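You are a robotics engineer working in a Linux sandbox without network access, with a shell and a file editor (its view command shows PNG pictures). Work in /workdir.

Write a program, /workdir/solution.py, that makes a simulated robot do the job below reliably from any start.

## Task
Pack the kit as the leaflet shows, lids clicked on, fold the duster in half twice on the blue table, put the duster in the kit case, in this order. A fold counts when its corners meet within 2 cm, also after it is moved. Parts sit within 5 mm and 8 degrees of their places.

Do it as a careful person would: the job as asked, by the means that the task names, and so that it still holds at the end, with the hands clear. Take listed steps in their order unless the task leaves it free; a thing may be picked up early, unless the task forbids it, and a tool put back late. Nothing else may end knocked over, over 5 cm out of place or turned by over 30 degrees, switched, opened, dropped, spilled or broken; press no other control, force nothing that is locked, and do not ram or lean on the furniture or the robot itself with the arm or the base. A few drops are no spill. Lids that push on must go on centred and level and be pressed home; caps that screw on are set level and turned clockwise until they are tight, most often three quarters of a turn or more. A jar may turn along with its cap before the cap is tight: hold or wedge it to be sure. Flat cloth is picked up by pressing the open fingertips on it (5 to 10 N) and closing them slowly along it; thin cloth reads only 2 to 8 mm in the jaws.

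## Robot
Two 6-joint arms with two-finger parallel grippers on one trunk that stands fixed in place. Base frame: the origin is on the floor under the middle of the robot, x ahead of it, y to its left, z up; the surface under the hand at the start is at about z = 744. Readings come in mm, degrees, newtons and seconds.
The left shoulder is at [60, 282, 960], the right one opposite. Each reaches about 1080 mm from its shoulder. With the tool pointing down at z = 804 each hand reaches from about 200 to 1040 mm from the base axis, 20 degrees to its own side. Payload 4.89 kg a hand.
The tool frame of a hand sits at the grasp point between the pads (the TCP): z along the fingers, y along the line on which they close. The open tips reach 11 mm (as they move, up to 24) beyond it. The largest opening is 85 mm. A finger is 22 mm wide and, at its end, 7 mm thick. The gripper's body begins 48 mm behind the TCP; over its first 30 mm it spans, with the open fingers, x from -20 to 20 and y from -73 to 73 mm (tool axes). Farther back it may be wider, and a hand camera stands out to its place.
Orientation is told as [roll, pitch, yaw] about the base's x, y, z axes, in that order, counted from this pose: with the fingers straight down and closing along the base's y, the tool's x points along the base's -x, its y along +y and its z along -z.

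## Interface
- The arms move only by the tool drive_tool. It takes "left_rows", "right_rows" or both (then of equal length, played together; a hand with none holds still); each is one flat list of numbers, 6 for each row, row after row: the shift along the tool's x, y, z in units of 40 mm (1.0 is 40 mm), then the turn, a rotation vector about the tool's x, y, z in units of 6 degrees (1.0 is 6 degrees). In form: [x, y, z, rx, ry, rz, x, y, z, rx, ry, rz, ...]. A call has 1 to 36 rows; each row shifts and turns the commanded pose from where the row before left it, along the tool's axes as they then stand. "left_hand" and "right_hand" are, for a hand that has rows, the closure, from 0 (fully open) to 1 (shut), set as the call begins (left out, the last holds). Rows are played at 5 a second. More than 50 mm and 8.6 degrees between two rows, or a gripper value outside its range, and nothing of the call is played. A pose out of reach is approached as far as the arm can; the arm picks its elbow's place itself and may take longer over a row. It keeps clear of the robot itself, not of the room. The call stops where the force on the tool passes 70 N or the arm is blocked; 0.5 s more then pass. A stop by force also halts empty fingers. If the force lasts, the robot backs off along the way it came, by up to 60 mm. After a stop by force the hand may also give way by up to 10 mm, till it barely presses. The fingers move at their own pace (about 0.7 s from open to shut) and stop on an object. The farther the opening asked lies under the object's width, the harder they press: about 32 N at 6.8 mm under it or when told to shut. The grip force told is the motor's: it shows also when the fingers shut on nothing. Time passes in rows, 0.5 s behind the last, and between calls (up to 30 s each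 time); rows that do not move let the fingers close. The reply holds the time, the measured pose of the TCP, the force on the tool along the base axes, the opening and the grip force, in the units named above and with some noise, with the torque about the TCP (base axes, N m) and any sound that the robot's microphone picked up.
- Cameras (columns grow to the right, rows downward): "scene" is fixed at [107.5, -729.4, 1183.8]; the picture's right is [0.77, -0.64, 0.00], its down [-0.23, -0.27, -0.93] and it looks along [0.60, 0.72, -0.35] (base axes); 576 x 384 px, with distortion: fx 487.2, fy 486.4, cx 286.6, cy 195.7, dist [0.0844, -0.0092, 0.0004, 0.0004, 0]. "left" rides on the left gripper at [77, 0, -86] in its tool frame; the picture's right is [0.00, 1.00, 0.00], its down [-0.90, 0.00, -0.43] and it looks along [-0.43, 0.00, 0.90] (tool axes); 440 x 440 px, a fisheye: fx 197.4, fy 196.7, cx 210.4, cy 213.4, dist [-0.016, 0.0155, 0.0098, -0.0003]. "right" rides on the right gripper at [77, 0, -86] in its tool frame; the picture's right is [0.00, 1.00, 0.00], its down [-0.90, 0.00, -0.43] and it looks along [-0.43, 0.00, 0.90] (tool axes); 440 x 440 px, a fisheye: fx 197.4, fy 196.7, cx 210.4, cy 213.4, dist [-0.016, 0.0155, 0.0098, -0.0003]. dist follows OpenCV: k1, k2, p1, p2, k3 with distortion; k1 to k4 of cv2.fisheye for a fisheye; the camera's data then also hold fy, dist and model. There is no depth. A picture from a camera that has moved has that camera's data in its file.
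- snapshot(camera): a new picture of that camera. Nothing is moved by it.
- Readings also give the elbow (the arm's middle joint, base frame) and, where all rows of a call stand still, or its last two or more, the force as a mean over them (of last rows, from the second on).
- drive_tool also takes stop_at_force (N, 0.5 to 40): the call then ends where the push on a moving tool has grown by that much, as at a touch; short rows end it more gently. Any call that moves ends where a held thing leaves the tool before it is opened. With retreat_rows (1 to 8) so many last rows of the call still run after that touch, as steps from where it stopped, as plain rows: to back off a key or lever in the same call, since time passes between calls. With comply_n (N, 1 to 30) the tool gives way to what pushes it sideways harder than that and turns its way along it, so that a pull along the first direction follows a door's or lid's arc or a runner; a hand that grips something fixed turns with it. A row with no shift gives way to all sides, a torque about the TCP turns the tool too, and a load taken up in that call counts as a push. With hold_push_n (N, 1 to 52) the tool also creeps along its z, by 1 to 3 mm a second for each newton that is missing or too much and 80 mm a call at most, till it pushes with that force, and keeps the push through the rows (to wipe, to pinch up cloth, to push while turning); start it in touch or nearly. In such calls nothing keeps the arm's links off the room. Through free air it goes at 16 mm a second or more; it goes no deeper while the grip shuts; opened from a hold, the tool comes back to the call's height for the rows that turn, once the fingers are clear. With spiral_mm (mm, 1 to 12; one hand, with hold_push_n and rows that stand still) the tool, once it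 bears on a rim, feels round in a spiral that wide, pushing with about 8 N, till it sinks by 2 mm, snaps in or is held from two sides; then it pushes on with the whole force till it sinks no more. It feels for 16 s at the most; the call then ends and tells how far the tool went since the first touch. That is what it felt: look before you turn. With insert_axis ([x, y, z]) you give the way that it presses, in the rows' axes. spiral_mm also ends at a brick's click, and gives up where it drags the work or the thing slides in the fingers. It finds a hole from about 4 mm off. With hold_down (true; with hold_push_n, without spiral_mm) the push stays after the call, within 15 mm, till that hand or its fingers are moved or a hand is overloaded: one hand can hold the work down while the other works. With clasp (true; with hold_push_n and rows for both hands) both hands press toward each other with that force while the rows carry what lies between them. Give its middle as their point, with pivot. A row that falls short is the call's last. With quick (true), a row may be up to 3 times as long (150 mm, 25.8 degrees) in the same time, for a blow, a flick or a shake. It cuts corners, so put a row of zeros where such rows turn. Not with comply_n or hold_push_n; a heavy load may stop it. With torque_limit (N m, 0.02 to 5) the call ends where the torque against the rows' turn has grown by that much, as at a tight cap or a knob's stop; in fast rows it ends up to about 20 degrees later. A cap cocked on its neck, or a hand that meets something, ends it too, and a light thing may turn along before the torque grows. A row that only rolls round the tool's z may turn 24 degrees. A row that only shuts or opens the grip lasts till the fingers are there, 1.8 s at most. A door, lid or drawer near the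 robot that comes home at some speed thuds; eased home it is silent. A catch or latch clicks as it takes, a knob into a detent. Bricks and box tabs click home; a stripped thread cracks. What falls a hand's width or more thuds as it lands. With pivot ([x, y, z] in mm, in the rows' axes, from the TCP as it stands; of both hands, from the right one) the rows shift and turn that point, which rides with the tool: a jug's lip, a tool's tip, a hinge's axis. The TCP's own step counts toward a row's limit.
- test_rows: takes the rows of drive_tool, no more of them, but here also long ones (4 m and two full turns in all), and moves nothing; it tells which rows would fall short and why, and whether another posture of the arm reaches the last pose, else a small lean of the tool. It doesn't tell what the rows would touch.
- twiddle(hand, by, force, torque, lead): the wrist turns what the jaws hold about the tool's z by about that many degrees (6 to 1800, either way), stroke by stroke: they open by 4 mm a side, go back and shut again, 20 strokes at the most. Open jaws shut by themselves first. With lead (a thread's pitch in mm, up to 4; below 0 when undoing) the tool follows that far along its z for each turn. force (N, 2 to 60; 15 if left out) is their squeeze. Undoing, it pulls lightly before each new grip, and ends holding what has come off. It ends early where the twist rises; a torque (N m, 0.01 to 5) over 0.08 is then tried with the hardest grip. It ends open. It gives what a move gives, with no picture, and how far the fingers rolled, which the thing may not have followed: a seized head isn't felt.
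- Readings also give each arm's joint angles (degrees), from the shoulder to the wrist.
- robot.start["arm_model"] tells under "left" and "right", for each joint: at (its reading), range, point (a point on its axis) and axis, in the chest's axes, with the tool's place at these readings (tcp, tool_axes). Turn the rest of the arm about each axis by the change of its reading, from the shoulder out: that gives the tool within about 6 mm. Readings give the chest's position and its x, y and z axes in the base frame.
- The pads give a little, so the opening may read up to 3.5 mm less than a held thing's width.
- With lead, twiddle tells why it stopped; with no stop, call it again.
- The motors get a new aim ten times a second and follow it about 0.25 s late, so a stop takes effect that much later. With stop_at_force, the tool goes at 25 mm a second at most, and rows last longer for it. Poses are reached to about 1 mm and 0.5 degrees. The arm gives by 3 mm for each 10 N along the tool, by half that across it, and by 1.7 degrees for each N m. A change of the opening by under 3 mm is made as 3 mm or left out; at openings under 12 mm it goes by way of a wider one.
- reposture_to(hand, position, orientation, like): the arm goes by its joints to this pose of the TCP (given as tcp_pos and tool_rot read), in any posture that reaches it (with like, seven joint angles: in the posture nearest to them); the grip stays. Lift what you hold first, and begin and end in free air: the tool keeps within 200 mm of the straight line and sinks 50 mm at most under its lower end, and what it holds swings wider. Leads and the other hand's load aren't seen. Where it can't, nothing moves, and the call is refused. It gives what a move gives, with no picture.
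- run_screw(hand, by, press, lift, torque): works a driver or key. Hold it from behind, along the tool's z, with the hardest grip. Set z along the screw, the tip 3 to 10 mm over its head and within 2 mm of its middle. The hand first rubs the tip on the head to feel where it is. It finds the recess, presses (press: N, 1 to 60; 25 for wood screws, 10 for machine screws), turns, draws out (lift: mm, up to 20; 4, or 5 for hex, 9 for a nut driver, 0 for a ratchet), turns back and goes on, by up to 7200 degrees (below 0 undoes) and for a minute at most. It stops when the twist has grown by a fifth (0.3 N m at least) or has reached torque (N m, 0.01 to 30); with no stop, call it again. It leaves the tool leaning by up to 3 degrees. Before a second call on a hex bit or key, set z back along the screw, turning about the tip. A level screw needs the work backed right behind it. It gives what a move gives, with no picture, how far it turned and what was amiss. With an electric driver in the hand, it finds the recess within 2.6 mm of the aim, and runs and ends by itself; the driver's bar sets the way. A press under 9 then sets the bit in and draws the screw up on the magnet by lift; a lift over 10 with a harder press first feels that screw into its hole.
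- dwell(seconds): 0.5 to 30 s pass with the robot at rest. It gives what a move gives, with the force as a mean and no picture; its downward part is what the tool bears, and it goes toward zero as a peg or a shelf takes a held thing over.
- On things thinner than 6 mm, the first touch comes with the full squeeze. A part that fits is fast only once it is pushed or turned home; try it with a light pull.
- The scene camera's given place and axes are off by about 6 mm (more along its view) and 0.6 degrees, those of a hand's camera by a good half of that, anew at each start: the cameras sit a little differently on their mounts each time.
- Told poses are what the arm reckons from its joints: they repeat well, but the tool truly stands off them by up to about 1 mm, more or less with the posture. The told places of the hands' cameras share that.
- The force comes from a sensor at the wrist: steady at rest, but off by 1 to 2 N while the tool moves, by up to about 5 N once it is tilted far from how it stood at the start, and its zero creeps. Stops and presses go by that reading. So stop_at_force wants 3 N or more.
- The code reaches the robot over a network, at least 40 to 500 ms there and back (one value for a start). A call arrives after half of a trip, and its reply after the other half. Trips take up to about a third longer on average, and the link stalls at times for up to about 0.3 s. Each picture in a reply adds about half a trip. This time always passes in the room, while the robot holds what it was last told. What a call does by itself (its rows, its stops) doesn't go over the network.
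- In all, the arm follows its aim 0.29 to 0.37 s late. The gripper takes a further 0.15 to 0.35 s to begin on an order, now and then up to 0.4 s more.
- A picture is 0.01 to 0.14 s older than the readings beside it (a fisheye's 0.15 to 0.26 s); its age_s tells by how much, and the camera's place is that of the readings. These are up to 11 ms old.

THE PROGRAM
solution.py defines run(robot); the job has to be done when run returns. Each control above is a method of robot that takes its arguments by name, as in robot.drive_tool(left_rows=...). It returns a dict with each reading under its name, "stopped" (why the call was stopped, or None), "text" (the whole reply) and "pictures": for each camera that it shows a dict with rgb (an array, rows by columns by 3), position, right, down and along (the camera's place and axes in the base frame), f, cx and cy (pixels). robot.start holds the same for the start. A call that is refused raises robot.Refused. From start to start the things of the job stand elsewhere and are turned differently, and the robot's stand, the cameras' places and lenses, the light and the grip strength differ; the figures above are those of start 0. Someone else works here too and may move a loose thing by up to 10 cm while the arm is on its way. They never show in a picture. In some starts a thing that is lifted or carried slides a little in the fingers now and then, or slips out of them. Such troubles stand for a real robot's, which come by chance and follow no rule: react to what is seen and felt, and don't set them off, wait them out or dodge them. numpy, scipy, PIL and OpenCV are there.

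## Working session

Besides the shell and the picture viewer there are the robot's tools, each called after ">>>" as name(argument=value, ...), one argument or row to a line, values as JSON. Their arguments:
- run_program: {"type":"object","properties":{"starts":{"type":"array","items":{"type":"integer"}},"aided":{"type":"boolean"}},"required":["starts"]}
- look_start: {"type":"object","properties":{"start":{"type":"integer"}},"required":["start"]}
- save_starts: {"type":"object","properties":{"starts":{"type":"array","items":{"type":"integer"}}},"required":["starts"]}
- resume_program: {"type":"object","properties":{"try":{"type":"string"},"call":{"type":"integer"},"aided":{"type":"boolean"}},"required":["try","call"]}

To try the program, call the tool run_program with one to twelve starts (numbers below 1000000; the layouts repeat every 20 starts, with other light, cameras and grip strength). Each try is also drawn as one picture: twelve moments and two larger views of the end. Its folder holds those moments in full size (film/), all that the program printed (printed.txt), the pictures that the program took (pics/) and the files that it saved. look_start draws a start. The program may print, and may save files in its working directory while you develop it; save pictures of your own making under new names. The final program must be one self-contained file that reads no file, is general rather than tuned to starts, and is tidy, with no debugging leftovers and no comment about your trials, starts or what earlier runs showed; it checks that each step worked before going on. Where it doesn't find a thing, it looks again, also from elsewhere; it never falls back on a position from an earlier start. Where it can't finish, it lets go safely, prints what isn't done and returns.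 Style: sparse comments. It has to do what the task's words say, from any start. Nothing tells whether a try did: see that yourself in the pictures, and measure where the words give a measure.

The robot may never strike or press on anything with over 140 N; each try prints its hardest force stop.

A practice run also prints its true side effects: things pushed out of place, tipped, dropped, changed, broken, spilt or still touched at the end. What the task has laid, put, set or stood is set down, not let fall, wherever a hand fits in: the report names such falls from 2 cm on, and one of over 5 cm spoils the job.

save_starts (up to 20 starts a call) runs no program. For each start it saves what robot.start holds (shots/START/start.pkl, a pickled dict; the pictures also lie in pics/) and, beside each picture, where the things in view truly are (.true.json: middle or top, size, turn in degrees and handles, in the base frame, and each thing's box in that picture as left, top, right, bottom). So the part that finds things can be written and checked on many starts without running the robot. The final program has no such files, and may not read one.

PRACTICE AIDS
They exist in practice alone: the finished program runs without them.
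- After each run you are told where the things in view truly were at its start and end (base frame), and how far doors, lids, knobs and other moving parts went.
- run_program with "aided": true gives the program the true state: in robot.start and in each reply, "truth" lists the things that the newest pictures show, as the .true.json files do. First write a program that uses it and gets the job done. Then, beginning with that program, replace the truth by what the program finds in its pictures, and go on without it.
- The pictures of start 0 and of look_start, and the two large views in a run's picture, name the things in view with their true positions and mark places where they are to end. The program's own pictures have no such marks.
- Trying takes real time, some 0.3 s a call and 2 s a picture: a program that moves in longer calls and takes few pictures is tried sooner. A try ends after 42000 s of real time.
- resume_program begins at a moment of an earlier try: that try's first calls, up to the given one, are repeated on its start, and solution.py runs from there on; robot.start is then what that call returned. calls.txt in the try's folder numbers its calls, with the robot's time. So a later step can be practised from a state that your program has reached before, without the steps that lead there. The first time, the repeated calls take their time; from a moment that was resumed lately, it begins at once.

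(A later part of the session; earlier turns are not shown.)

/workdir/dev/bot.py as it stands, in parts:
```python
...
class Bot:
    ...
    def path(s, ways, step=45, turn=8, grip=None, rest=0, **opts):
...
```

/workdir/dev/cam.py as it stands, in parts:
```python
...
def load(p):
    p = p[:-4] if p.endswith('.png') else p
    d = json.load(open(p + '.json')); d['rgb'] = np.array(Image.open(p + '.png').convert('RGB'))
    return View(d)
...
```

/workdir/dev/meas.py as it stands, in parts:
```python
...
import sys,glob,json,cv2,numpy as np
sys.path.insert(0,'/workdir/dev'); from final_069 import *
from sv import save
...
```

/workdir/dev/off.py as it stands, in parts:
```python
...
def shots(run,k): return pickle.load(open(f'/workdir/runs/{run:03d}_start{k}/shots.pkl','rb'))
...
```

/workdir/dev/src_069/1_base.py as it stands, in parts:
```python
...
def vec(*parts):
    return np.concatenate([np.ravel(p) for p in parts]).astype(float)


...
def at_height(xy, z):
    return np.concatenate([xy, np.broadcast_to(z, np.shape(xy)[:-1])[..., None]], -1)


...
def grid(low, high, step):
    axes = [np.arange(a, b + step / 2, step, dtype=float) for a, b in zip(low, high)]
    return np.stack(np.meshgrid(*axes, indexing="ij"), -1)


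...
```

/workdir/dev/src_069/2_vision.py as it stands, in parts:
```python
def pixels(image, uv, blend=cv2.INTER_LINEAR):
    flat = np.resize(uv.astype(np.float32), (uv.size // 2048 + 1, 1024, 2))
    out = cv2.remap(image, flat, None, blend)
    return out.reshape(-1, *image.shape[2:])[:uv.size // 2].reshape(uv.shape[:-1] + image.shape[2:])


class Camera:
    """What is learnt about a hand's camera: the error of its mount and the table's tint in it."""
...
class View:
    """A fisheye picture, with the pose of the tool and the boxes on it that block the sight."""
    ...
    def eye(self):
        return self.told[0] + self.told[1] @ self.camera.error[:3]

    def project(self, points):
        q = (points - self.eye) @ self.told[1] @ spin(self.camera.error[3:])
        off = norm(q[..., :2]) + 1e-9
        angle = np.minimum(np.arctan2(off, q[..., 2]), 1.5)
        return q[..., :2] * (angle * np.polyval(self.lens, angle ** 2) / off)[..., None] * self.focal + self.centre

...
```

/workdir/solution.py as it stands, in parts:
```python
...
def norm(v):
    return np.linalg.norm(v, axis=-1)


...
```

```bash
cd /workdir && python3 - <<'E'
import numpy as np
from scipy.spatial.distance import pdist
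# case x,y,yaw, table z; bottle, brush(+yaw), brown, black, cap, brown lid, black lid; duster middle; corners
D={249:((744,-566,-58,732),[(774,-432,786),(875,-598,757),(805,-486,760),(843,-544,760),(774,-432,825),(805,-486,778),(843,-544,778)],122,(702,-590),[[611,-567,750],[607,-570,736],[609,-567,737],[610,-567,748]]),
250:((778,-388,-47,737),[(781,-246,794),(917,-397,764),(824,-292,767),(874,-346,767),(781,-246,835),(824,-292,785),(874,-346,785)],-47,(739,-421),[[641,-417,744],[645,-414,746],[645,-419,751],[642,-419,743]]),
251:((829,-319,-122,747),[(960,-285,801),(856,-449,772),(928,-339,776),(892,-396,776),(960,-285,839),(928,-339,793),(892,-396,793)],58,(784,-288),[[766,-193,757],[769,-193,757],[766,-195,762],[766,-194,752]]),
252:((758,-89,-144,733),[(893,-106,787),(737,-220,758),(843,-145,761),(788,-185,761),(893,-106,825),(843,-145,779),(788,-185,779)],36,(729,-54),[[637,-42,746],[631,-45,739],[632,-42,740],[635,-38,743]]),
253:((697,-186,-16,745),[(627,-68,799),(816,-122,770),(687,-85,774),(753,-103,774),(627,-68,838),(687,-85,791),(753,-103,791)],-16,(688,-229),[[606,-283,750],[600,-277,754],[600,-271,755],[603,-272,757]]),
254:((703,-441,106,736),[(637,-565,792),(581,-372,762),(620,-503,765),(600,-437,765),(637,-565,832),(620,-503,783),(600,-437,783)],-74,(744,-428),[[795,-347,753],[794,-349,756],[789,-343,745],[796,-346,751]]),
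255:((539,-520,-109,745),[(676,-449,807),(604,-656,774),(655,-514,778),(630,-588,778),(676,-449,850),(655,-514,797),(630,-588,797)],71,(488,-505),[[443,-420,750],[449,-417,754],[449,-416,756],[449,-419,759]]),
256:((657,-190,8,739),[(542,-108,795),(742,-80,765),(606,-98,769),(675,-89,769),(542,-108,835),(606,-98,787),(675,-89,787)],8,(662,-235),[[719,-158,753],[717,-154,745],[719,-155,749],[723,-160,751]]),
257:((771,-218,99,732),[(690,-336,790),(656,-131,759),(680,-274,763),(668,-199,763),(690,-336,831),(680,-274,781),(668,-199,781)],-81,(816,-211),[[733,-159,737],[735,-153,741],[739,-153,742],[740,-158,744]]),
258:((778,-161,126,735),[(760,-302,792),(638,-137,761),(720,-251,765),(680,-193,765),(760,-302,832),(720,-251,783),(680,-193,783)],-54,(814,-125),[[835,-32,743],[828,-27,740],[825,-31,746],[833,-33,740]]),
259:((757,-328,78,732),[(644,-406,787),(686,-213,757),(656,-345,761),(673,-276,761),(644,-406,826),(656,-345,778),(673,-276,778)],78,(799,-339),[[751,-256,747],[747,-259,747],[741,-262,738],[751,-256,745]]),
260:((675,-245,-24,744),[(626,-122,797),(798,-200,769),(679,-145,772),(741,-174,772),(626,-122,835),(679,-145,789),(741,-174,789)],-24,(657,-284),[[566,-314,761],[570,-316,763],[569,-325,750],[566,-319,761]])}
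nom=np.array([(-96.3,91.8,9.8+43.25),(94,91.8,9.8+15.25),(-36.2,91.8,9.8+18.35),(30.4,91.8,9.8+18.35),(-96.3,91.8,80+10.4),(-36.2,91.8,45),(30.4,91.8,45)])
for k,(c,P,by,m,C) in D.items():
    P=np.array(P,float); s=np.linalg.norm(P[0,:2]-P[1,:2])/190.3; a=np.radians(c[2]); R=np.array([[np.cos(a),-np.sin(a)],[np.sin(a),np.cos(a)]])
    e=np.c_[(P[:,:2]-c[:2])@R,P[:,2]-c[3]]-nom*s
    print(k,'corners %.1f'%pdist(C).max(),'parts xy %.1f'%np.linalg.norm(e[:,:2],axis=1).max(),'z',e[:,2].round(1),'brush',(by-c[2]+90)%180-90,'duster',((np.array(m)-c[:2])@R-(0,-43*s)).round())
E
python3 - <<'E'
import glob,cv2,numpy as np
ims=[]
for k in range(249,261):
    f=sorted(glob.glob('/workdir/runs/073_start%d/pics/*.png'%k),key=lambda f:int(f.split('/')[-1].split('_')[0]))[-1]
    im=cv2.imread(f)[10:350,50:390].copy(); cv2.putText(im,str(k),(4,20),0,.7,(255,255,255),2); ims.append(im)
cv2.imwrite('/tmp/m.png',np.vstack([np.hstack(ims[i:i+4]) for i in (0,4,8)]))
E
```

```text
249 corners 14.9 parts xy 3.3 z [-0.2 -0.6 -0.7 -0.7  0.7  0.1  0.1] brush 0 duster [-2. -4.]
250 corners 8.5 parts xy 2.7 z [ 0.3  0.2 -0.1 -0.1  1.5 -0.1 -0.1] brush 0 duster [-2. -5.]
251 corners 10.0 parts xy 1.9 z [-0.1 -0.6  0.3  0.3 -0.3  0.1  0.1] brush 0 duster [ -2. -11.]
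252 corners 9.7 parts xy 2.5 z [ 0.1 -0.4 -0.6 -0.6  0.2  0.3  0.3] brush 0 duster [ 3. -2.]
253 corners 14.3 parts xy 0.8 z [-0.8 -0.9 -0.1 -0.1 -0.4 -0.5 -0.5] brush 0 duster [3. 1.]
254 corners 13.5 parts xy 1.5 z [-0.  -0.5 -0.7 -0.7  0.5 -0.5 -0.5] brush 0 duster [1. 2.]
255 corners 10.9 parts xy 2.7 z [0.9 0.2 0.6 0.6 0.9 0.2 0.2] brush 0 duster [ 2. -4.]
256 corners 10.4 parts xy 1.1 z [-0.3 -0.6  0.1  0.1  0.1  0.2  0.2] brush 0 duster [-1.  0.]
257 corners 9.9 parts xy 2.2 z [ 0.1 -0.4  0.3  0.3  0.3 -0.1 -0.1] brush 0 duster [-0.  1.]
258 corners 10.5 parts xy 1.6 z [-0.2 -1.  -0.4 -0.4 -0.5 -0.5 -0.5] brush 0 duster [ 8. -4.]
259 corners 14.7 parts xy 3.0 z [-0.1 -1.  -0.2 -0.2  0.2 -0.7 -0.7] brush 0 duster [-2.  1.]
260 corners 15.8 parts xy 2.2 z [0.4 0.1 0.1 0.1 1.3 0.3 0.3] brush 0 duster [-1. -0.]
```

View /tmp/m.png

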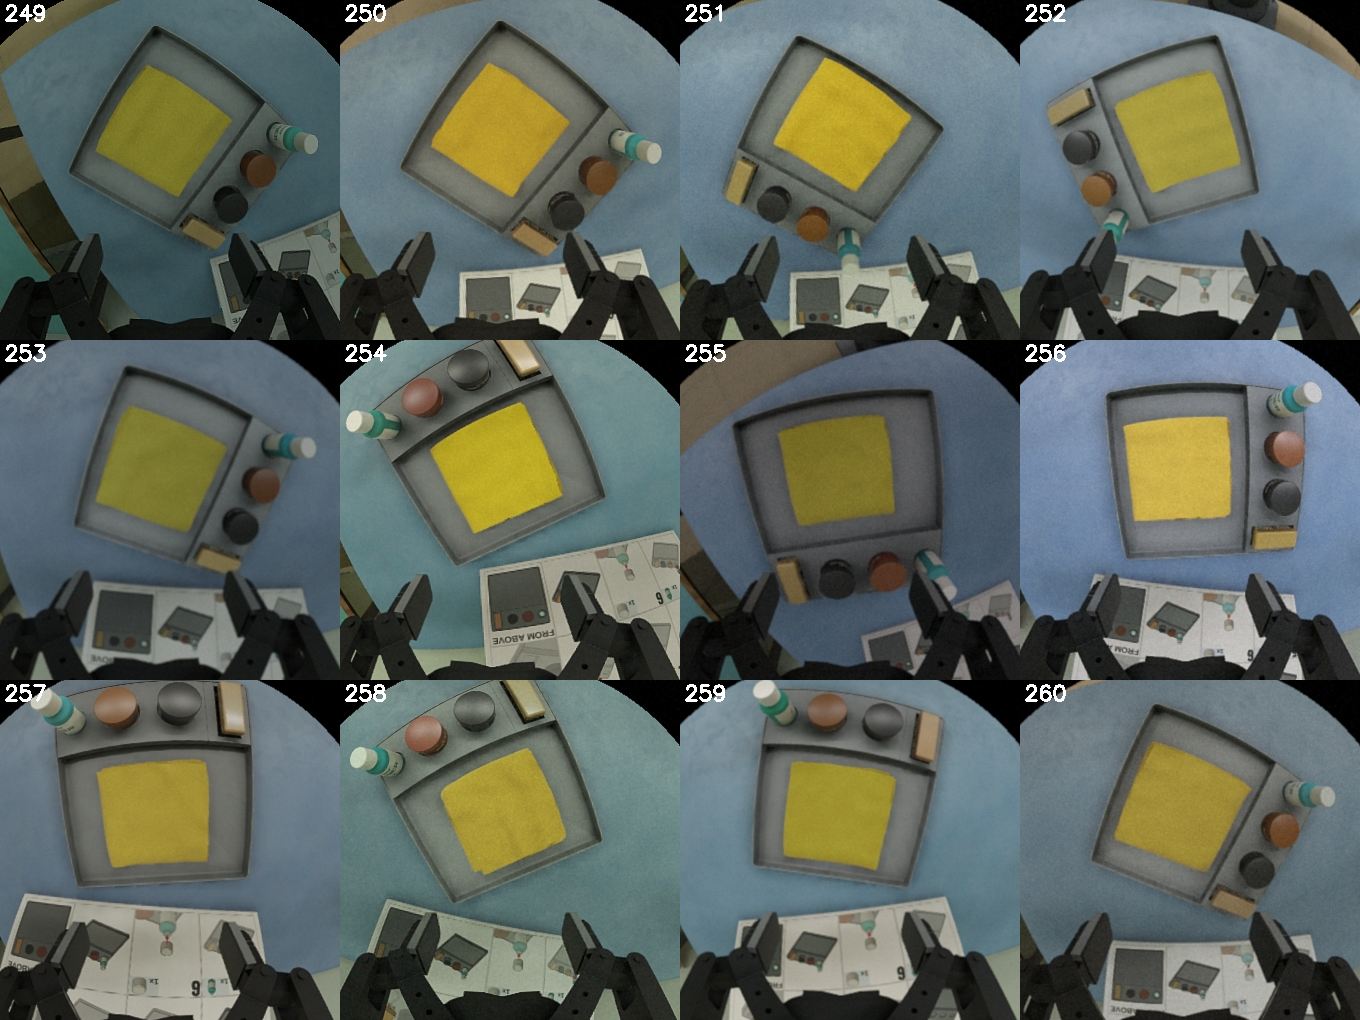

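```bash
cd /workdir && python3 - <<'E'
import glob,pickle,re
for lay in (10,0):
    n=0
    for d in sorted(glob.glob('runs/06[2-8]_start*')):
        k=int(d.split('start')[1])
        if k%20!=lay or n>=2: continue
        try: S=pickle.load(open(d+'/shots.pkl','rb'))
        except Exception as e: continue
        T=S[-1]['T']; n+=1
        print(d,'bottle z',T['cleaner bottle']['centre'][2],'cap z',T['bottle cap']['centre'][2],[l.strip() for l in open(d+'/log.txt') if l.startswith('pressed cap')])
E
cmp solution.py dev/final_073.py && echo unchanged
```

```text
runs/062_start110 bottle z 794.0 cap z 835.0 ['pressed cap 35 [ 1.44  1.06 -1.21] True']
runs/065_start130 bottle z 794.0 cap z 835.0 ['pressed cap 35 [ 1.86  0.63 -1.08] False', 'pressed cap 52 [ 2.63  0.79 -1.18] False']
runs/063_start120 bottle z 797.0 cap z 835.0 ['pressed cap 35 [ 2.17  1.35 -0.35] True']
runs/067_start220 bottle z 797.0 cap z 835.0 ['pressed cap 35 [ 2.1   0.94 -1.45] True']
unchanged
```

>>> run_program(
  starts=[261,262,263,264,265,266,267,268,269,274,279,280],
)

```text
start 261: the program ran to its end; ended at 819 s after 359 calls; force stops 0; side effects: none; picture: runs/074_start261/film.png
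truly, at the start (base frame, mm): kit case middle [505.0, -304.0, 755.0], turned -7.0 degrees; cleaner bottle middle [279.0, 344.0, 792.0], turned -115.0 degrees; suede brush middle [378.0, 441.0, 760.0], turned 18.0 degrees; brown cream jar middle [420.0, 230.0, 764.0], turned 57.0 degrees; black cream jar middle [583.0, 37.0, 764.0], turned -106.0 degrees; bottle cap middle [406.0, 552.0, 755.0], turned -115.0 degrees; brown jar lid middle [310.0, -22.0, 749.0], turned 93.0 degrees; black jar lid middle [431.0, -18.0, 749.0], turned 61.0 degrees; duster middle [544.0, 387.0, 764.0], its own corners [[471.0, 454.0, 746.0], [528.0, 376.0, 743.0], [500.0, 349.0, 780.0], [600.0, 489.0, 743.0]], 28% lying open; blue table top [592.0, 63.0, 743.0], turned -93.0 degrees; kit case top [499.0, -352.0, 747.0], turned -7.0 degrees; kit leaflet middle [813.0, -101.0, 869.0], turned -89.0 degrees
truly, at the end (base frame, mm): kit case middle [506.0, -303.0, 755.0], turned -7.0 degrees; cleaner bottle middle [411.0, -187.0, 803.0], turned -158.0 degrees; suede brush middle [624.0, -213.0, 770.0], turned -8.0 degrees; brown cream jar middle [479.0, -195.0, 774.0], turned 1.0 degrees; black cream jar middle [555.0, -203.0, 774.0], turned -125.0 degrees; bottle cap middle [411.0, -187.0, 845.0], turned 174.0 degrees; brown jar lid middle [479.0, -195.0, 793.0], turned 44.0 degrees; black jar lid middle [555.0, -203.0, 793.0], turned 20.0 degrees; duster middle [516.0, -347.0, 751.0], its own corners [[580.0, -426.0, 748.0], [571.0, -433.0, 752.0], [570.0, -431.0, 754.0], [576.0, -418.0, 755.0]], 27% lying open; blue table top [592.0, 63.0, 743.0], turned -93.0 degrees; kit case top [500.0, -351.0, 747.0], turned -7.0 degrees
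Done: the kit is packed and the folded duster lies in the case.

start 262: the program ran to its end; ended at 1117 s after 423 calls; force stops 0; side effects: none; picture: runs/074_start262/film.png
truly, at the start (base frame, mm): kit case middle [712.0, -408.0, 745.0], turned 97.0 degrees; cleaner bottle middle [577.0, 204.0, 778.0], turned 85.0 degrees; suede brush middle [664.0, 18.0, 749.0], turned -102.0 degrees; brown cream jar middle [645.0, -102.0, 752.0], turned 31.0 degrees; black cream jar middle [737.0, -158.0, 752.0], turned -174.0 degrees; bottle cap middle [537.0, 11.0, 744.0], turned 10.0 degrees; brown jar lid middle [645.0, -200.0, 739.0], turned 91.0 degrees; black jar lid middle [503.0, -232.0, 739.0], turned 75.0 degrees; duster middle [845.0, 79.0, 753.0], its own corners [[785.0, 152.0, 737.0], [833.0, 68.0, 734.0], [784.0, 50.0, 745.0], [906.0, 167.0, 734.0]], 23% lying open; blue table top [825.0, -175.0, 733.0], turned -94.0 degrees; kit case top [756.0, -402.0, 737.0], turned 97.0 degrees; kit leaflet middle [997.0, -394.0, 864.0], turned -93.0 degrees
truly, at the end (base frame, mm): kit case middle [713.0, -409.0, 745.0], turned 97.0 degrees; cleaner bottle middle [631.0, -520.0, 788.0], turned -37.0 degrees; suede brush middle [605.0, -324.0, 759.0], turned -83.0 degrees; brown cream jar middle [622.0, -460.0, 762.0], turned -69.0 degrees; black cream jar middle [613.0, -389.0, 762.0], turned 111.0 degrees; bottle cap middle [631.0, -520.0, 828.0], turned -98.0 degrees; brown jar lid middle [622.0, -460.0, 780.0], turned 60.0 degrees; black jar lid middle [613.0, -389.0, 780.0], turned -5.0 degrees; duster middle [757.0, -409.0, 740.0], its own corners [[676.0, -354.0, 738.0], [682.0, -347.0, 743.0], [684.0, -345.0, 743.0],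 [684.0, -347.0, 747.0]], 27% lying open; blue table top [825.0, -175.0, 733.0], turned -94.0 degrees; kit case top [757.0, -403.0, 737.0], turned 97.0 degrees
Done: the kit is packed and the folded duster lies in the case.

start 263: the program ran to its end; ended at 1972 s after 764 calls; force stops 0; side effects: none; picture: runs/074_start263/film.png
truly, at the start (base frame, mm): kit case middle [630.0, -339.0, 753.0], turned 95.0 degrees; cleaner bottle middle [429.0, 44.0, 789.0], turned -155.0 degrees; suede brush middle [381.0, 329.0, 758.0], turned 108.0 degrees; brown cream jar middle [456.0, -87.0, 761.0], turned -97.0 degrees; black cream jar middle [603.0, 330.0, 761.0], turned 163.0 degrees; bottle cap middle [402.0, 228.0, 753.0], turned 24.0 degrees; brown jar lid middle [618.0, 1.0, 747.0], turned 149.0 degrees; black jar lid middle [674.0, -97.0, 747.0], turned 130.0 degrees; duster middle [660.0, 234.0, 761.0], its own corners [[582.0, 294.0, 747.0], [650.0, 224.0, 742.0], [615.0, 183.0, 764.0], [696.0, 334.0, 742.0]], 26% lying open; blue table top [680.0, -60.0, 741.0], turned -86.0 degrees; kit case top [677.0, -336.0, 745.0], turned 95.0 degrees; kit leaflet middle [927.0, -169.0, 868.0], turned -86.0 degrees
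truly, at the end (base frame, mm): kit case middle [634.0, -339.0, 753.0], turned 95.0 degrees; cleaner bottle middle [544.0, -451.0, 799.0], turned 100.0 degrees; suede brush middle [525.0, -246.0, 768.0], turned 95.0 degrees; brown cream jar middle [538.0, -388.0, 771.0], turned 173.0 degrees; black cream jar middle [531.0, -314.0, 771.0], turned 151.0 degrees; bottle cap middle [544.0, -451.0, 840.0], turned -111.0 degrees; brown jar lid middle [538.0, -388.0, 790.0], turned 37.0 degrees; black jar lid middle [531.0, -314.0, 790.0], turned -24.0 degrees; duster middle [680.0, -337.0, 749.0], its own corners [[607.0, -272.0, 757.0], [620.0, -280.0, 757.0], [601.0, -280.0, 746.0], [605.0, -276.0, 756.0]], 27% lying open; blue table top [680.0, -60.0, 741.0], turned -86.0 degrees; kit case top [681.0, -336.0, 745.0], turned 95.0 degrees
Done: the kit is packed and the folded duster lies in the case.

start 264: the program ran to its end; ended at 1877 s after 753 calls; force stops 0; side effects: none; picture: runs/074_start264/film.png
truly, at the start (base frame, mm): kit case middle [803.0, -214.0, 752.0], turned -158.0 degrees; cleaner bottle middle [645.0, 476.0, 788.0], turned 167.0 degrees; suede brush middle [594.0, 182.0, 757.0], turned -117.0 degrees; brown cream jar middle [841.0, 66.0, 760.0], turned -145.0 degrees; black cream jar middle [601.0, 4.0, 760.0], turned -58.0 degrees; bottle cap middle [648.0, 271.0, 752.0], turned 152.0 degrees; brown jar lid middle [715.0, 41.0, 746.0], turned -133.0 degrees; black jar lid middle [720.0, 460.0, 746.0], turned -165.0 degrees; duster middle [896.0, 207.0, 759.0], its own corners [[814.0, 250.0, 747.0], [884.0, 215.0, 741.0], [859.0, 152.0, 761.0], [931.0, 322.0, 741.0]], 26% lying open; blue table top [917.0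, -37.0, 740.0], turned -84.0 degrees; kit case top [785.0, -171.0, 744.0], turned -158.0 degrees
truly, at the end (base frame, mm): kit case middle [804.0, -213.0, 752.0], turned -158.0 degrees; cleaner bottle middle [941.0, -266.0, 798.0], turned 149.0 degrees; suede brush middle [746.0, -345.0, 767.0], turned -158.0 degrees; brown cream jar middle [880.0, -293.0, 770.0], turned -130.0 degrees; black cream jar middle [811.0, -319.0, 770.0], turned -62.0 degrees; bottle cap middle [941.0, -266.0, 840.0], turned 153.0 degrees; brown jar lid middle [880.0, -293.0, 789.0], turned -137.0 degrees; black jar lid middle [811.0, -319.0, 789.0], turned 110.0 degrees; duster middle [783.0, -170.0, 748.0], its own corners [[689.0, -133.0, 749.0], [694.0, -130.0, 748.0], [696.0, -134.0, 752.0], [693.0, -139.0, 746.0]], 27% lying open; blue table top [917.0, -37.0, 740.0], turned -84.0 degrees; kit case top [786.0, -170.0, 744.0], turned -158.0 degrees
Done: the kit is packed and the folded duster lies in the case.

start 265: the program ran to its end; ended at 2443 s after 964 calls; force stops 0; side effects: none; picture: runs/074_start265/film.png
truly, at the start (base frame, mm): kit case middle [730.0, -323.0, 745.0], turned 95.0 degrees; cleaner bottle middle [535.0, 423.0, 780.0], turned 145.0 degrees; suede brush middle [744.0, 88.0, 750.0], turned 158.0 degrees; brown cream jar middle [726.0, -58.0, 753.0], turned 168.0 degrees; black cream jar middle [679.0, 221.0, 753.0], turned -53.0 degrees; bottle cap middle [618.0, 407.0, 745.0], turned 0.0 degrees; brown jar lid middle [670.0, 303.0, 739.0], turned 174.0 degrees; black jar lid middle [575.0, 9.0, 739.0], turned 84.0 degrees; duster middle [862.0, 288.0, 752.0], its own corners [[774.0, 338.0, 740.0], [855.0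, 296.0, 734.0], [915.0, 146.0, 734.0], [893.0, 404.0, 734.0]], 33% lying open; blue table top [850.0, 19.0, 733.0], turned -84.0 degrees; kit case top [775.0, -319.0, 737.0], turned 95.0 degrees
truly, at the end (base frame, mm): kit case middle [732.0, -325.0, 745.0], turned 95.0 degrees; cleaner bottle middle [645.0, -434.0, 789.0], turned 22.0 degrees; suede brush middle [626.0, -234.0, 759.0], turned 95.0 degrees; brown cream jar middle [638.0, -373.0, 763.0], turned 87.0 degrees; black cream jar middle [633.0, -300.0, 763.0], turned -98.0 degrees; bottle cap middle [645.0, -434.0, 829.0], turned -118.0 degrees; brown jar lid middle [638.0, -373.0, 781.0], turned 63.0 degrees; black jar lid middle [633.0, -300.0, 781.0], turned -29.0 degrees; duster middle [772.0, -324.0, 741.0], its own corners [[702.0, -257.0, 750.0], [713.0, -265.0, 752.0], [697.0, -264.0, 742.0], [701.0, -258.0, 748.0]], 27% lying open; blue table top [850.0, 19.0, 733.0], turned -84.0 degrees; kit case top [777.0, -321.0, 737.0], turned 95.0 degrees
Done: the kit is packed and the folded duster lies in the case.

start 266: the program ran to its end; ended at 904 s after 368 calls; force stops 0; side effects: none; picture: runs/074_start266/film.png
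truly, at the start (base frame, mm): kit case middle [736.0, -411.0, 753.0], turned -15.0 degrees; cleaner bottle middle [554.0, 195.0, 788.0], turned 93.0 degrees; suede brush middle [692.0, 367.0, 757.0], turned -170.0 degrees; brown cream jar middle [692.0, -157.0, 761.0], turned -114.0 degrees; black cream jar middle [554.0, -20.0, 761.0], turned -108.0 degrees; bottle cap middle [480.0, 231.0, 752.0], turned 124.0 degrees; brown jar lid middle [587.0, 303.0, 747.0], turned 95.0 degrees; black jar lid middle [646.0, 43.0, 747.0], turned 107.0 degrees; duster middle [791.0, 165.0, 761.0], its own corners [[713.0, 216.0, 742.0], [781.0, 158.0, 741.0], [747.0, 128.0, 757.0], [832.0, 274.0, 741.0]], 25% lying open; blue table top [805.0, -46.0, 741.0], turned -85.0 degrees; kit case top [724.0, -456.0, 745.0], turned -15.0 degrees
truly, at the end (base frame, mm): kit case middle [734.0, -408.0, 753.0], turned -16.0 degrees; cleaner bottle middle [663.0, -284.0, 798.0], turned 44.0 degrees; suede brush middle [856.0, -342.0, 767.0], turned -16.0 degrees; brown cream jar middle [726.0, -301.0, 771.0], turned -152.0 degrees; black cream jar middle [793.0, -323.0, 771.0], turned -119.0 degrees; bottle cap middle [663.0, -284.0, 838.0], turned -71.0 degrees; brown jar lid middle [726.0, -301.0, 789.0], turned -4.0 degrees; black jar lid middle [793.0, -323.0, 789.0], turned 64.0 degrees; duster middle [727.0, -457.0, 748.0], its own corners [[770.0, -543.0, 749.0], [772.0, -545.0, 752.0], [777.0, -538.0, 757.0], [768.0, -543.0, 745.0]], 27% lying open; blue table top [805.0, -46.0, 741.0], turned -85.0 degrees; kit case top [721.0, -452.0, 745.0], turned -16.0 degrees
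Done: the kit is packed and the folded duster lies in the case.

start 267: the program ran to its end; ended at 1100 s after 410 calls; force stops 0; side effects: none; picture: runs/074_start267/film.png
truly, at the start (base frame, mm): kit case middle [747.0, -373.0, 743.0], turned -81.0 degrees; cleaner bottle middle [664.0, 186.0, 779.0], turned 75.0 degrees; suede brush middle [721.0, 384.0, 747.0], turned -25.0 degrees; brown cream jar middle [549.0, 202.0, 751.0], turned 132.0 degrees; black cream jar middle [541.0, 287.0, 751.0], turned 95.0 degrees; bottle cap middle [650.0, 126.0, 742.0], turned -113.0 degrees; brown jar lid middle [595.0, -40.0, 737.0], turned -45.0 degrees; black jar lid middle [536.0, 51.0, 737.0], turned 121.0 degrees; duster middle [862.0, 164.0, 750.0], its own corners [[805.0, 237.0, 734.0], [861.0, 168.0, 731.0], [818.0, 127.0, 745.0], [933.0, 254.0, 731.0]], 25% lying open; blue table top [839.0, -59.0, 730.0], turned -92.0 degrees; kit case top [700.0, -380.0, 734.0], turned -81.0 degrees
truly, at the end (base frame, mm): kit case middle [747.0, -374.0, 743.0], turned -81.0 degrees; cleaner bottle middle [831.0, -253.0, 789.0], turned -41.0 degrees; suede brush middle [865.0, -460.0, 758.0], turned -81.0 degrees; brown cream jar middle [843.0, -317.0, 761.0], turned 20.0 degrees; black cream jar middle [853.0, -392.0, 761.0], turned -36.0 degrees; bottle cap middle [831.0, -253.0, 831.0], turned 133.0 degrees; brown jar lid middle [843.0, -317.0, 780.0], turned -149.0 degrees; black jar lid middle [853.0, -392.0, 780.0], turned 45.0 degrees; duster middle [698.0, -383.0, 738.0], its own corners [[615.0, -332.0, 735.0], [617.0, -326.0, 740.0], [619.0, -324.0, 743.0], [624.0, -326.0, 750.0]], 27% lying open; blue table top [839.0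, -59.0, 730.0], turned -92.0 degrees; kit case top [700.0, -382.0, 734.0], turned -81.0 degrees
Done: the kit is packed and the folded duster lies in the case.

start 268: the program ran to its end; ended at 989 s after 402 calls; force stops 0; side effects: none; picture: runs/074_start268/film.png
truly, at the start (base frame, mm): kit case middle [808.0, -438.0, 746.0], turned 91.0 degrees; cleaner bottle middle [576.0, 128.0, 782.0], turned -59.0 degrees; suede brush middle [765.0, 136.0, 751.0], turned -177.0 degrees; brown cream jar middle [650.0, 271.0, 754.0], turned -29.0 degrees; black cream jar middle [593.0, -83.0, 754.0], turned 130.0 degrees; bottle cap middle [675.0, 361.0, 746.0], turned -76.0 degrees; brown jar lid middle [830.0, -49.0, 740.0], turned -102.0 degrees; black jar lid middle [726.0, -200.0, 740.0], turned -19.0 degrees; duster middle [908.0, 220.0, 753.0], its own corners [[838.0, 286.0, 742.0], [893.0, 203.0, 735.0], [858.0, 168.0, 740.0], [951.0, 316.0, 735.0]], 25% lying open; blue table top [881.0, -82.0, 734.0], turned -94.0 degrees; kit case top [854.0, -437.0, 738.0], turned 91.0 degrees; kit leaflet middle [1057.0, -314.0, 869.0], turned -81.0 degrees
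truly, at the end (base frame, mm): kit case middle [808.0, -438.0, 746.0], turned 91.0 degrees; cleaner bottle middle [709.0, -543.0, 792.0], turned -173.0 degrees; suede brush middle [707.0, -336.0, 761.0], turned -89.0 degrees; brown cream jar middle [710.0, -478.0, 764.0], turned -141.0 degrees; black cream jar middle [709.0, -405.0, 764.0], turned 21.0 degrees; bottle cap middle [709.0, -543.0, 833.0], turned 147.0 degrees; brown jar lid middle [710.0, -478.0, 783.0], turned 152.0 degrees; black jar lid middle [709.0, -405.0, 783.0], turned -116.0 degrees; duster middle [852.0, -439.0, 742.0], its own corners [[783.0, -368.0, 742.0], [789.0, -366.0, 744.0], [787.0, -373.0, 746.0], [780.0, -371.0, 740.0]], 27% lying open; blue table top [881.0, -82.0, 734.0], turned -94.0 degrees; kit case top [855.0, -437.0, 738.0], turned 91.0 degrees
Done: the kit is packed and the folded duster lies in the case.

start 269: the program ran to its end; ended at 2303 s after 928 calls; force stops 0; side effects: none; picture: runs/074_start269/film.png
truly, at the start (base frame, mm): kit case middle [749.0, -574.0, 743.0], turned -57.0 degrees; cleaner bottle middle [697.0, 325.0, 776.0], turned -17.0 degrees; suede brush middle [757.0, 147.0, 747.0], turned 136.0 degrees; brown cream jar middle [688.0, -169.0, 751.0], turned 131.0 degrees; black cream jar middle [862.0, -329.0, 751.0], turned 67.0 degrees; bottle cap middle [702.0, 37.0, 743.0], turned -23.0 degrees; brown jar lid middle [644.0, 127.0, 737.0], turned -42.0 degrees; black jar lid middle [703.0, -54.0, 737.0], turned 151.0 degrees; duster middle [926.0, 137.0, 751.0], its own corners [[864.0, 214.0, 736.0], [911.0, 132.0, 732.0], [905.0, 8.0, 732.0], [1027.0, 215.0, 732.0]], 30% lying open; blue table top [880.0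, -178.0, 732.0], turned -96.0 degrees; kit case top [712.0, -599.0, 735.0], turned -57.0 degrees
truly, at the end (base frame, mm): kit case middle [751.0, -575.0, 743.0], turned -57.0 degrees; cleaner bottle middle [776.0, -441.0, 786.0], turned -102.0 degrees; suede brush middle [882.0, -605.0, 757.0], turned 123.0 degrees; brown cream jar middle [810.0, -493.0, 760.0], turned 85.0 degrees; black cream jar middle [846.0, -549.0, 760.0], turned 52.0 degrees; bottle cap middle [776.0, -441.0, 825.0], turned -103.0 degrees; brown jar lid middle [810.0, -493.0, 778.0], turned -133.0 degrees; black jar lid middle [846.0, -549.0, 778.0], turned 56.0 degrees; duster middle [715.0, -597.0, 739.0], its own corners [[811.0, -609.0, 740.0], [797.0, -613.0, 739.0], [806.0, -623.0, 747.0], [805.0, -619.0, 754.0]], 28% lying open; blue table top [880.0, -178.0, 732.0], turned -96.0 degrees; kit case top [714.0, -599.0, 735.0], turned -57.0 degrees
Done: the kit is packed and the folded duster lies in the case.

start 274: the program ran to its end; ended at 733 s after 317 calls; force stops 0; side effects: none; picture: runs/074_start274/film.png
truly, at the start (base frame, mm): kit case middle [701.0, -441.0, 748.0], turned 106.0 degrees; cleaner bottle middle [572.0, 152.0, 782.0], turned 91.0 degrees; suede brush middle [468.0, 249.0, 752.0], turned -121.0 degrees; brown cream jar middle [578.0, -37.0, 756.0], turned -69.0 degrees; black cream jar middle [667.0, -61.0, 756.0], turned -167.0 degrees; bottle cap middle [607.0, 343.0, 747.0], turned -115.0 degrees; brown jar lid middle [587.0, -176.0, 742.0], turned 144.0 degrees; black jar lid middle [474.0, 27.0, 742.0], turned 68.0 degrees; duster middle [766.0, 168.0, 757.0], its own corners [[677.0, 182.0, 751.0], [719.0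, 156.0, 737.0], [766.0, 93.0, 749.0], [795.0, 255.0, 737.0]], 22% lying open; blue table top [768.0, -133.0, 736.0], turned -89.0 degrees; kit case top [744.0, -428.0, 740.0], turned 106.0 degrees; kit leaflet middle [992.0, -295.0, 863.0], turned -90.0 degrees
truly, at the end (base frame, mm): kit case middle [701.0, -440.0, 748.0], turned 106.0 degrees; cleaner bottle middle [634.0, -564.0, 792.0], turned 10.0 degrees; suede brush middle [579.0, -370.0, 762.0], turned -74.0 degrees; brown cream jar middle [618.0, -503.0, 765.0], turned -169.0 degrees; black cream jar middle [598.0, -434.0, 765.0], turned 123.0 degrees; bottle cap middle [634.0, -564.0, 832.0], turned 133.0 degrees; brown jar lid middle [618.0, -503.0, 783.0], turned 58.0 degrees; black jar lid middle [598.0, -434.0, 783.0], turned -42.0 degrees; duster middle [749.0, -424.0, 743.0], its own corners [[834.0, -468.0, 741.0], [832.0, -472.0, 749.0], [832.0, -473.0, 751.0], [825.0, -469.0, 761.0]], 27% lying open; blue table top [768.0, -133.0, 736.0], turned -89.0 degrees; kit case top [745.0, -427.0, 740.0], turned 106.0 degrees
Done: the kit is packed and the folded duster lies in the case.

start 279: the program ran to its end; ended at 1112 s after 465 calls; force stops 0; side effects: none; picture: runs/074_start279/film.png
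truly, at the start (base frame, mm): kit case middle [756.0, -327.0, 743.0], turned 78.0 degrees; cleaner bottle middle [516.0, 277.0, 777.0], turned -144.0 degrees; suede brush middle [764.0, -107.0, 748.0], turned 48.0 degrees; brown cream jar middle [528.0, -94.0, 751.0], turned 71.0 degrees; black cream jar middle [617.0, 314.0, 751.0], turned 75.0 degrees; bottle cap middle [590.0, 83.0, 743.0], turned 4.0 degrees; brown jar lid middle [616.0, 182.0, 738.0], turned -65.0 degrees; black jar lid middle [649.0, -77.0, 738.0], turned -163.0 degrees; duster middle [799.0, 224.0, 753.0], its own corners [[707.0, 264.0, 737.0], [763.0, 203.0, 736.0], [773.0, 169.0, 752.0], [883.0, 326.0, 733.0]], 26% lying open; blue table top [820.0, -118.0, 732.0], turned -88.0 degrees; kit case top [799.0, -336.0, 736.0], turned 78.0 degrees
truly, at the end (base frame, mm): kit case middle [758.0, -330.0, 743.0], turned 75.0 degrees; cleaner bottle middle [642.0, -404.0, 787.0], turned -105.0 degrees; suede brush middle [690.0, -213.0, 757.0], turned 76.0 degrees; brown cream jar middle [657.0, -344.0, 761.0], turned 126.0 degrees; black cream jar middle [674.0, -276.0, 761.0], turned 145.0 degrees; bottle cap middle [642.0, -404.0, 826.0], turned 47.0 degrees; brown jar lid middle [657.0, -344.0, 778.0], turned 11.0 degrees; black jar lid middle [674.0, -276.0, 778.0], turned -105.0 degrees; duster middle [799.0, -343.0, 740.0], its own corners [[751.0, -262.0, 750.0], [747.0, -261.0, 737.0], [750.0, -257.0, 740.0], [757.0, -256.0, 740.0]], 27% lying open; blue table top [820.0, -118.0, 732.0], turned -88.0 degrees; kit case top [800.0, -341.0, 736.0], turned 75.0 degrees
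Done: the kit is packed and the folded duster lies in the case.

start 280: the program ran to its end; ended at 759 s after 323 calls; force stops 0; side effects: none; picture: runs/074_start280/film.png
truly, at the start (base frame, mm): kit case middle [675.0, -247.0, 755.0], turned -24.0 degrees; cleaner bottle middle [567.0, 92.0, 788.0], turned -39.0 degrees; suede brush middle [522.0, 364.0, 760.0], turned -90.0 degrees; brown cream jar middle [545.0, 181.0, 763.0], turned 136.0 degrees; black cream jar middle [627.0, -17.0, 763.0], turned -140.0 degrees; bottle cap middle [759.0, 98.0, 755.0], turned -77.0 degrees; brown jar lid middle [510.0, 271.0, 750.0], turned 9.0 degrees; black jar lid middle [748.0, 8.0, 750.0], turned -51.0 degrees; duster middle [761.0, 336.0, 765.0], its own corners [[684.0, 399.0, 749.0], [746.0, 334.0, 745.0], [716.0, 282.0, 745.0], [852.0, 423.0, 745.0]], 28% lying open; blue table top [781.0, -2.0, 744.0], turned -87.0 degrees; kit case top [657.0, -286.0, 748.0], turned -24.0 degrees; kit leaflet middle [1003.0, -207.0, 880.0], turned -91.0 degrees
truly, at the end (base frame, mm): kit case middle [675.0, -247.0, 755.0], turned -24.0 degrees; cleaner bottle middle [626.0, -123.0, 797.0], turned -97.0 degrees; suede brush middle [799.0, -202.0, 769.0], turned -25.0 degrees; brown cream jar middle [680.0, -147.0, 772.0], turned 104.0 degrees; black cream jar middle [740.0, -175.0, 772.0], turned 121.0 degrees; bottle cap middle [626.0, -123.0, 835.0], turned -127.0 degrees; brown jar lid middle [680.0, -147.0, 789.0], turned -73.0 degrees; black jar lid middle [740.0, -175.0, 789.0], turned -107.0 degrees; duster middle [662.0, -289.0, 752.0], its own corners [[752.0, -254.0, 752.0], [754.0, -252.0, 753.0], [740.0, -241.0, 754.0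], [752.0, -253.0, 749.0]], 27% lying open; blue table top [781.0, -2.0, 744.0], turned -87.0 degrees; kit case top [658.0, -286.0, 748.0], turned -24.0 degrees
Done: the kit is packed and the folded duster lies in the case.
```

```bash
cd /workdir && cat > dev/res074.py <<'E'
import numpy as np
from scipy.spatial.distance import pdist
R={261:((516,-347),747,[[580,-426,748],[571,-433,752],[570,-431,754],[576,-418,755]]),
262:((757,-409),737,[[676,-354,738],[682,-347,743],[684,-345,743],[684,-347,747]]),
263:((680,-337),745,[[607,-272,757],[620,-280,757],[601,-280,746],[605,-276,756]]),
264:((783,-170),744,[[689,-133,749],[694,-130,748],[696,-134,752],[693,-139,746]]),
265:((772,-324),737,[[702,-257,750],[713,-265,752],[697,-264,742],[701,-258,748]]),
266:((727,-457),745,[[770,-543,749],[772,-545,752],[777,-538,757],[768,-543,745]]),
267:((698,-383),734,[[615,-332,735],[617,-326,740],[619,-324,743],[624,-326,750]]),
268:((852,-439),738,[[783,-368,742],[789,-366,744],[787,-373,746],[780,-371,740]]),
269:((715,-597),735,[[811,-609,740],[797,-613,739],[806,-623,747],[805,-619,754]]),
274:((749,-424),740,[[834,-468,741],[832,-472,749],[832,-473,751],[825,-469,761]]),
279:((799,-343),736,[[751,-262,750],[747,-261,737],[750,-257,740],[757,-256,740]]),
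280:((662,-289),748,[[752,-254,752],[754,-252,753],[740,-241,754],[752,-253,749]])}
for k,(m,z,C) in R.items():
    C=np.array(C,float); o=np.median(C[:,:2],0); u=(o-m)/np.linalg.norm(o-m); L=np.c_[(C[:,:2]-o)@u,(C[:,:2]-o)@[-u[1],u[0]],C[:,2]-z]
    print(k,'3D %.1f'%pdist(C).max(),'2D %.1f'%pdist(C[:,:2]).max(),L[np.argsort(L[:,2])].round().astype(int).tolist())
E
python3 dev/res074.py
python3 - <<'E'
import glob,cv2,numpy as np
ims=[]
for k in (263,265,267,269,274,280):
    f=sorted(glob.glob('/workdir/runs/074_start%d/pics/*.png'%k),key=lambda f:int(f.split('/')[-1].split('_')[0]))[-1]
    im=cv2.resize(cv2.imread(f)[80:280,115:315],None,fx=2.2,fy=2.2,interpolation=cv2.INTER_CUBIC); cv2.putText(im,str(k),(4,20),0,.7,(255,255,255),2); ims.append(im)
cv2.imwrite('/tmp/m.png',np.vstack([np.hstack(ims[i:i+3]) for i in (0,3)]))
E
```

```text
261 3D 16.1 2D 15.8 [[2, 7, 1], [2, -5, 5], [0, -4, 7], [-7, 8, 8]]
262 3D 13.9 2D 12.0 [[1, 10, 1], [1, 1, 6], [1, -2, 6], [-1, -1, 10]]
263 3D 22.0 2D 19.0 [[3, 5, 1], [2, -1, 11], [-12, -7, 12], [3, -5, 12]]
264 3D 9.3 2D 9.1 [[-2, 5, 2], [1, -3, 4], [4, 1, 5], [-3, 0, 8]]
265 3D 18.9 2D 16.0 [[1, 5, 5], [2, -2, 11], [2, -3, 13], [-11, -5, 15]]
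266 3D 15.8 2D 10.3 [[-1, -3, 0], [0, -1, 4], [2, 0, 7], [-2, 8, 12]]
267 3D 18.5 2D 10.8 [[-1, 7, 1], [1, 1, 6], [0, -2, 9], [-5, -3, 16]]
268 3D 11.0 2D 10.3 [[2, 5, 2], [2, 0, 4], [0, -5, 6], [-4, 1, 8]]
269 3D 18.2 2D 14.9 [[-9, 1, 4], [4, 8, 5], [2, -7, 12], [0, -3, 19]]
274 3D 22.0 2D 9.1 [[1, 3, 1], [1, -1, 9], [1, -2, 11], [-7, -2, 21]]
279 3D 13.6 2D 11.2 [[0, 4, 1], [2, -1, 4], [-1, -7, 4], [-3, 1, 14]]
280 3D 17.8 2D 17.8 [[0, 0, 1], [-1, -1, 4], [2, 0, 5], [-7, 15, 6]]
```

View /tmp/m.png

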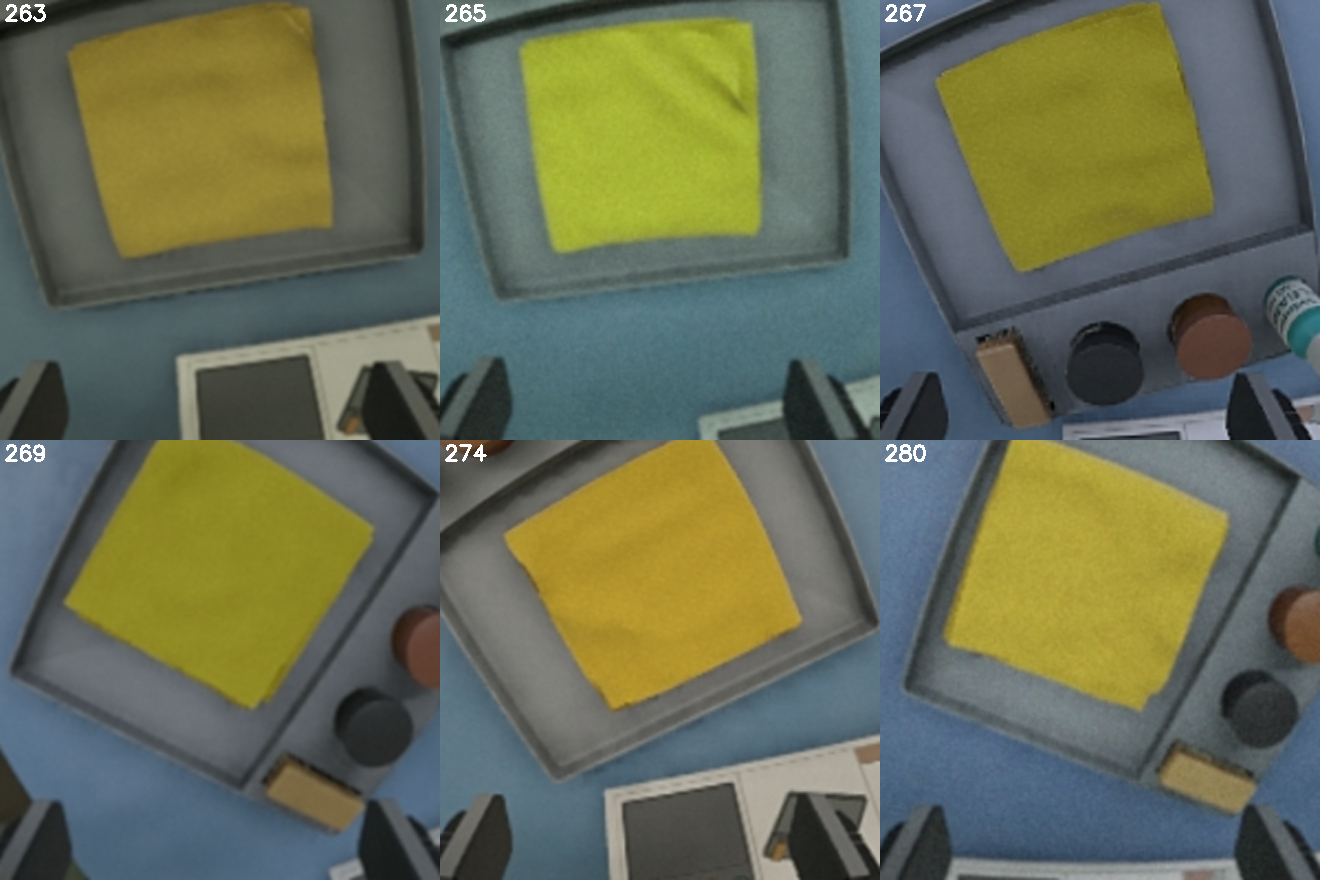

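```bash
cd /workdir && python3 - <<'E'
import glob,cv2,numpy as np,json,sys
sys.path.insert(0,'/workdir/dev'); from final_073 import *
rows=[]
for k,z in ((263,741),(265,733),(274,736),(267,730)):
    fs=sorted(glob.glob('/workdir/runs/074_start%d/pics/*.png'%k),key=lambda f:int(f.split('/')[-1].split('_')[0]))
    print(k,[f.split('/')[-1][:-4] for f in fs[-10:]]); ims=[]
    for f in (fs[-6],fs[-4],fs[-3],fs[-1]):
        j=json.load(open(f[:-4]+'.json')); j['rgb']=cv2.imread(f)[...,::-1]
        v=View(j,Camera(),None,[]); a=vec(j['along'])-0.15*vec(j['down']); c=(v.eye+a*(z-v.eye[2])/a[2])[:2]; G=at_height(grid(c-150,c+150,1)[::-1,::-1],z+4)
        im=pixels(v.rgb,v.project(G)); g=im[...,:2].mean(-1); m=np.median(g[120:180,120:180]); o=np.clip(150+(g/m-1)*600,0,255)
        im=np.stack([np.where(im[...,2]>0.6*g,120,o),o,o],-1).astype(np.uint8).copy(); cv2.putText(im,'%d/%s'%(k,f.split('/')[-1][:4]),(4,16),0,.5,(255,255,255),1); ims.append(im[:300,:300])
    rows.append(np.hstack(ims))
cv2.imwrite('/tmp/m.png',np.vstack(rows))
E
```

```text
263 ['717_right', '729_right', '731_left', '732_right', '753_right', '791_right', '793_right', '802_right', '823_right', '825_right']
265 ['925_right', '933_right', '935_left', '936_right', '955_right', '996_right', '998_right', '1007_right', '1029_right', '1031_right']
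274 ['241_right', '254_right', '256_left', '257_right', '279_right', '320_right', '322_right', '331_right', '355_right', '357_right']
267 ['334_right', '361_right', '363_left', '364_right', '385_right', '425_right', '427_right', '436_right', '458_right', '460_right']
```

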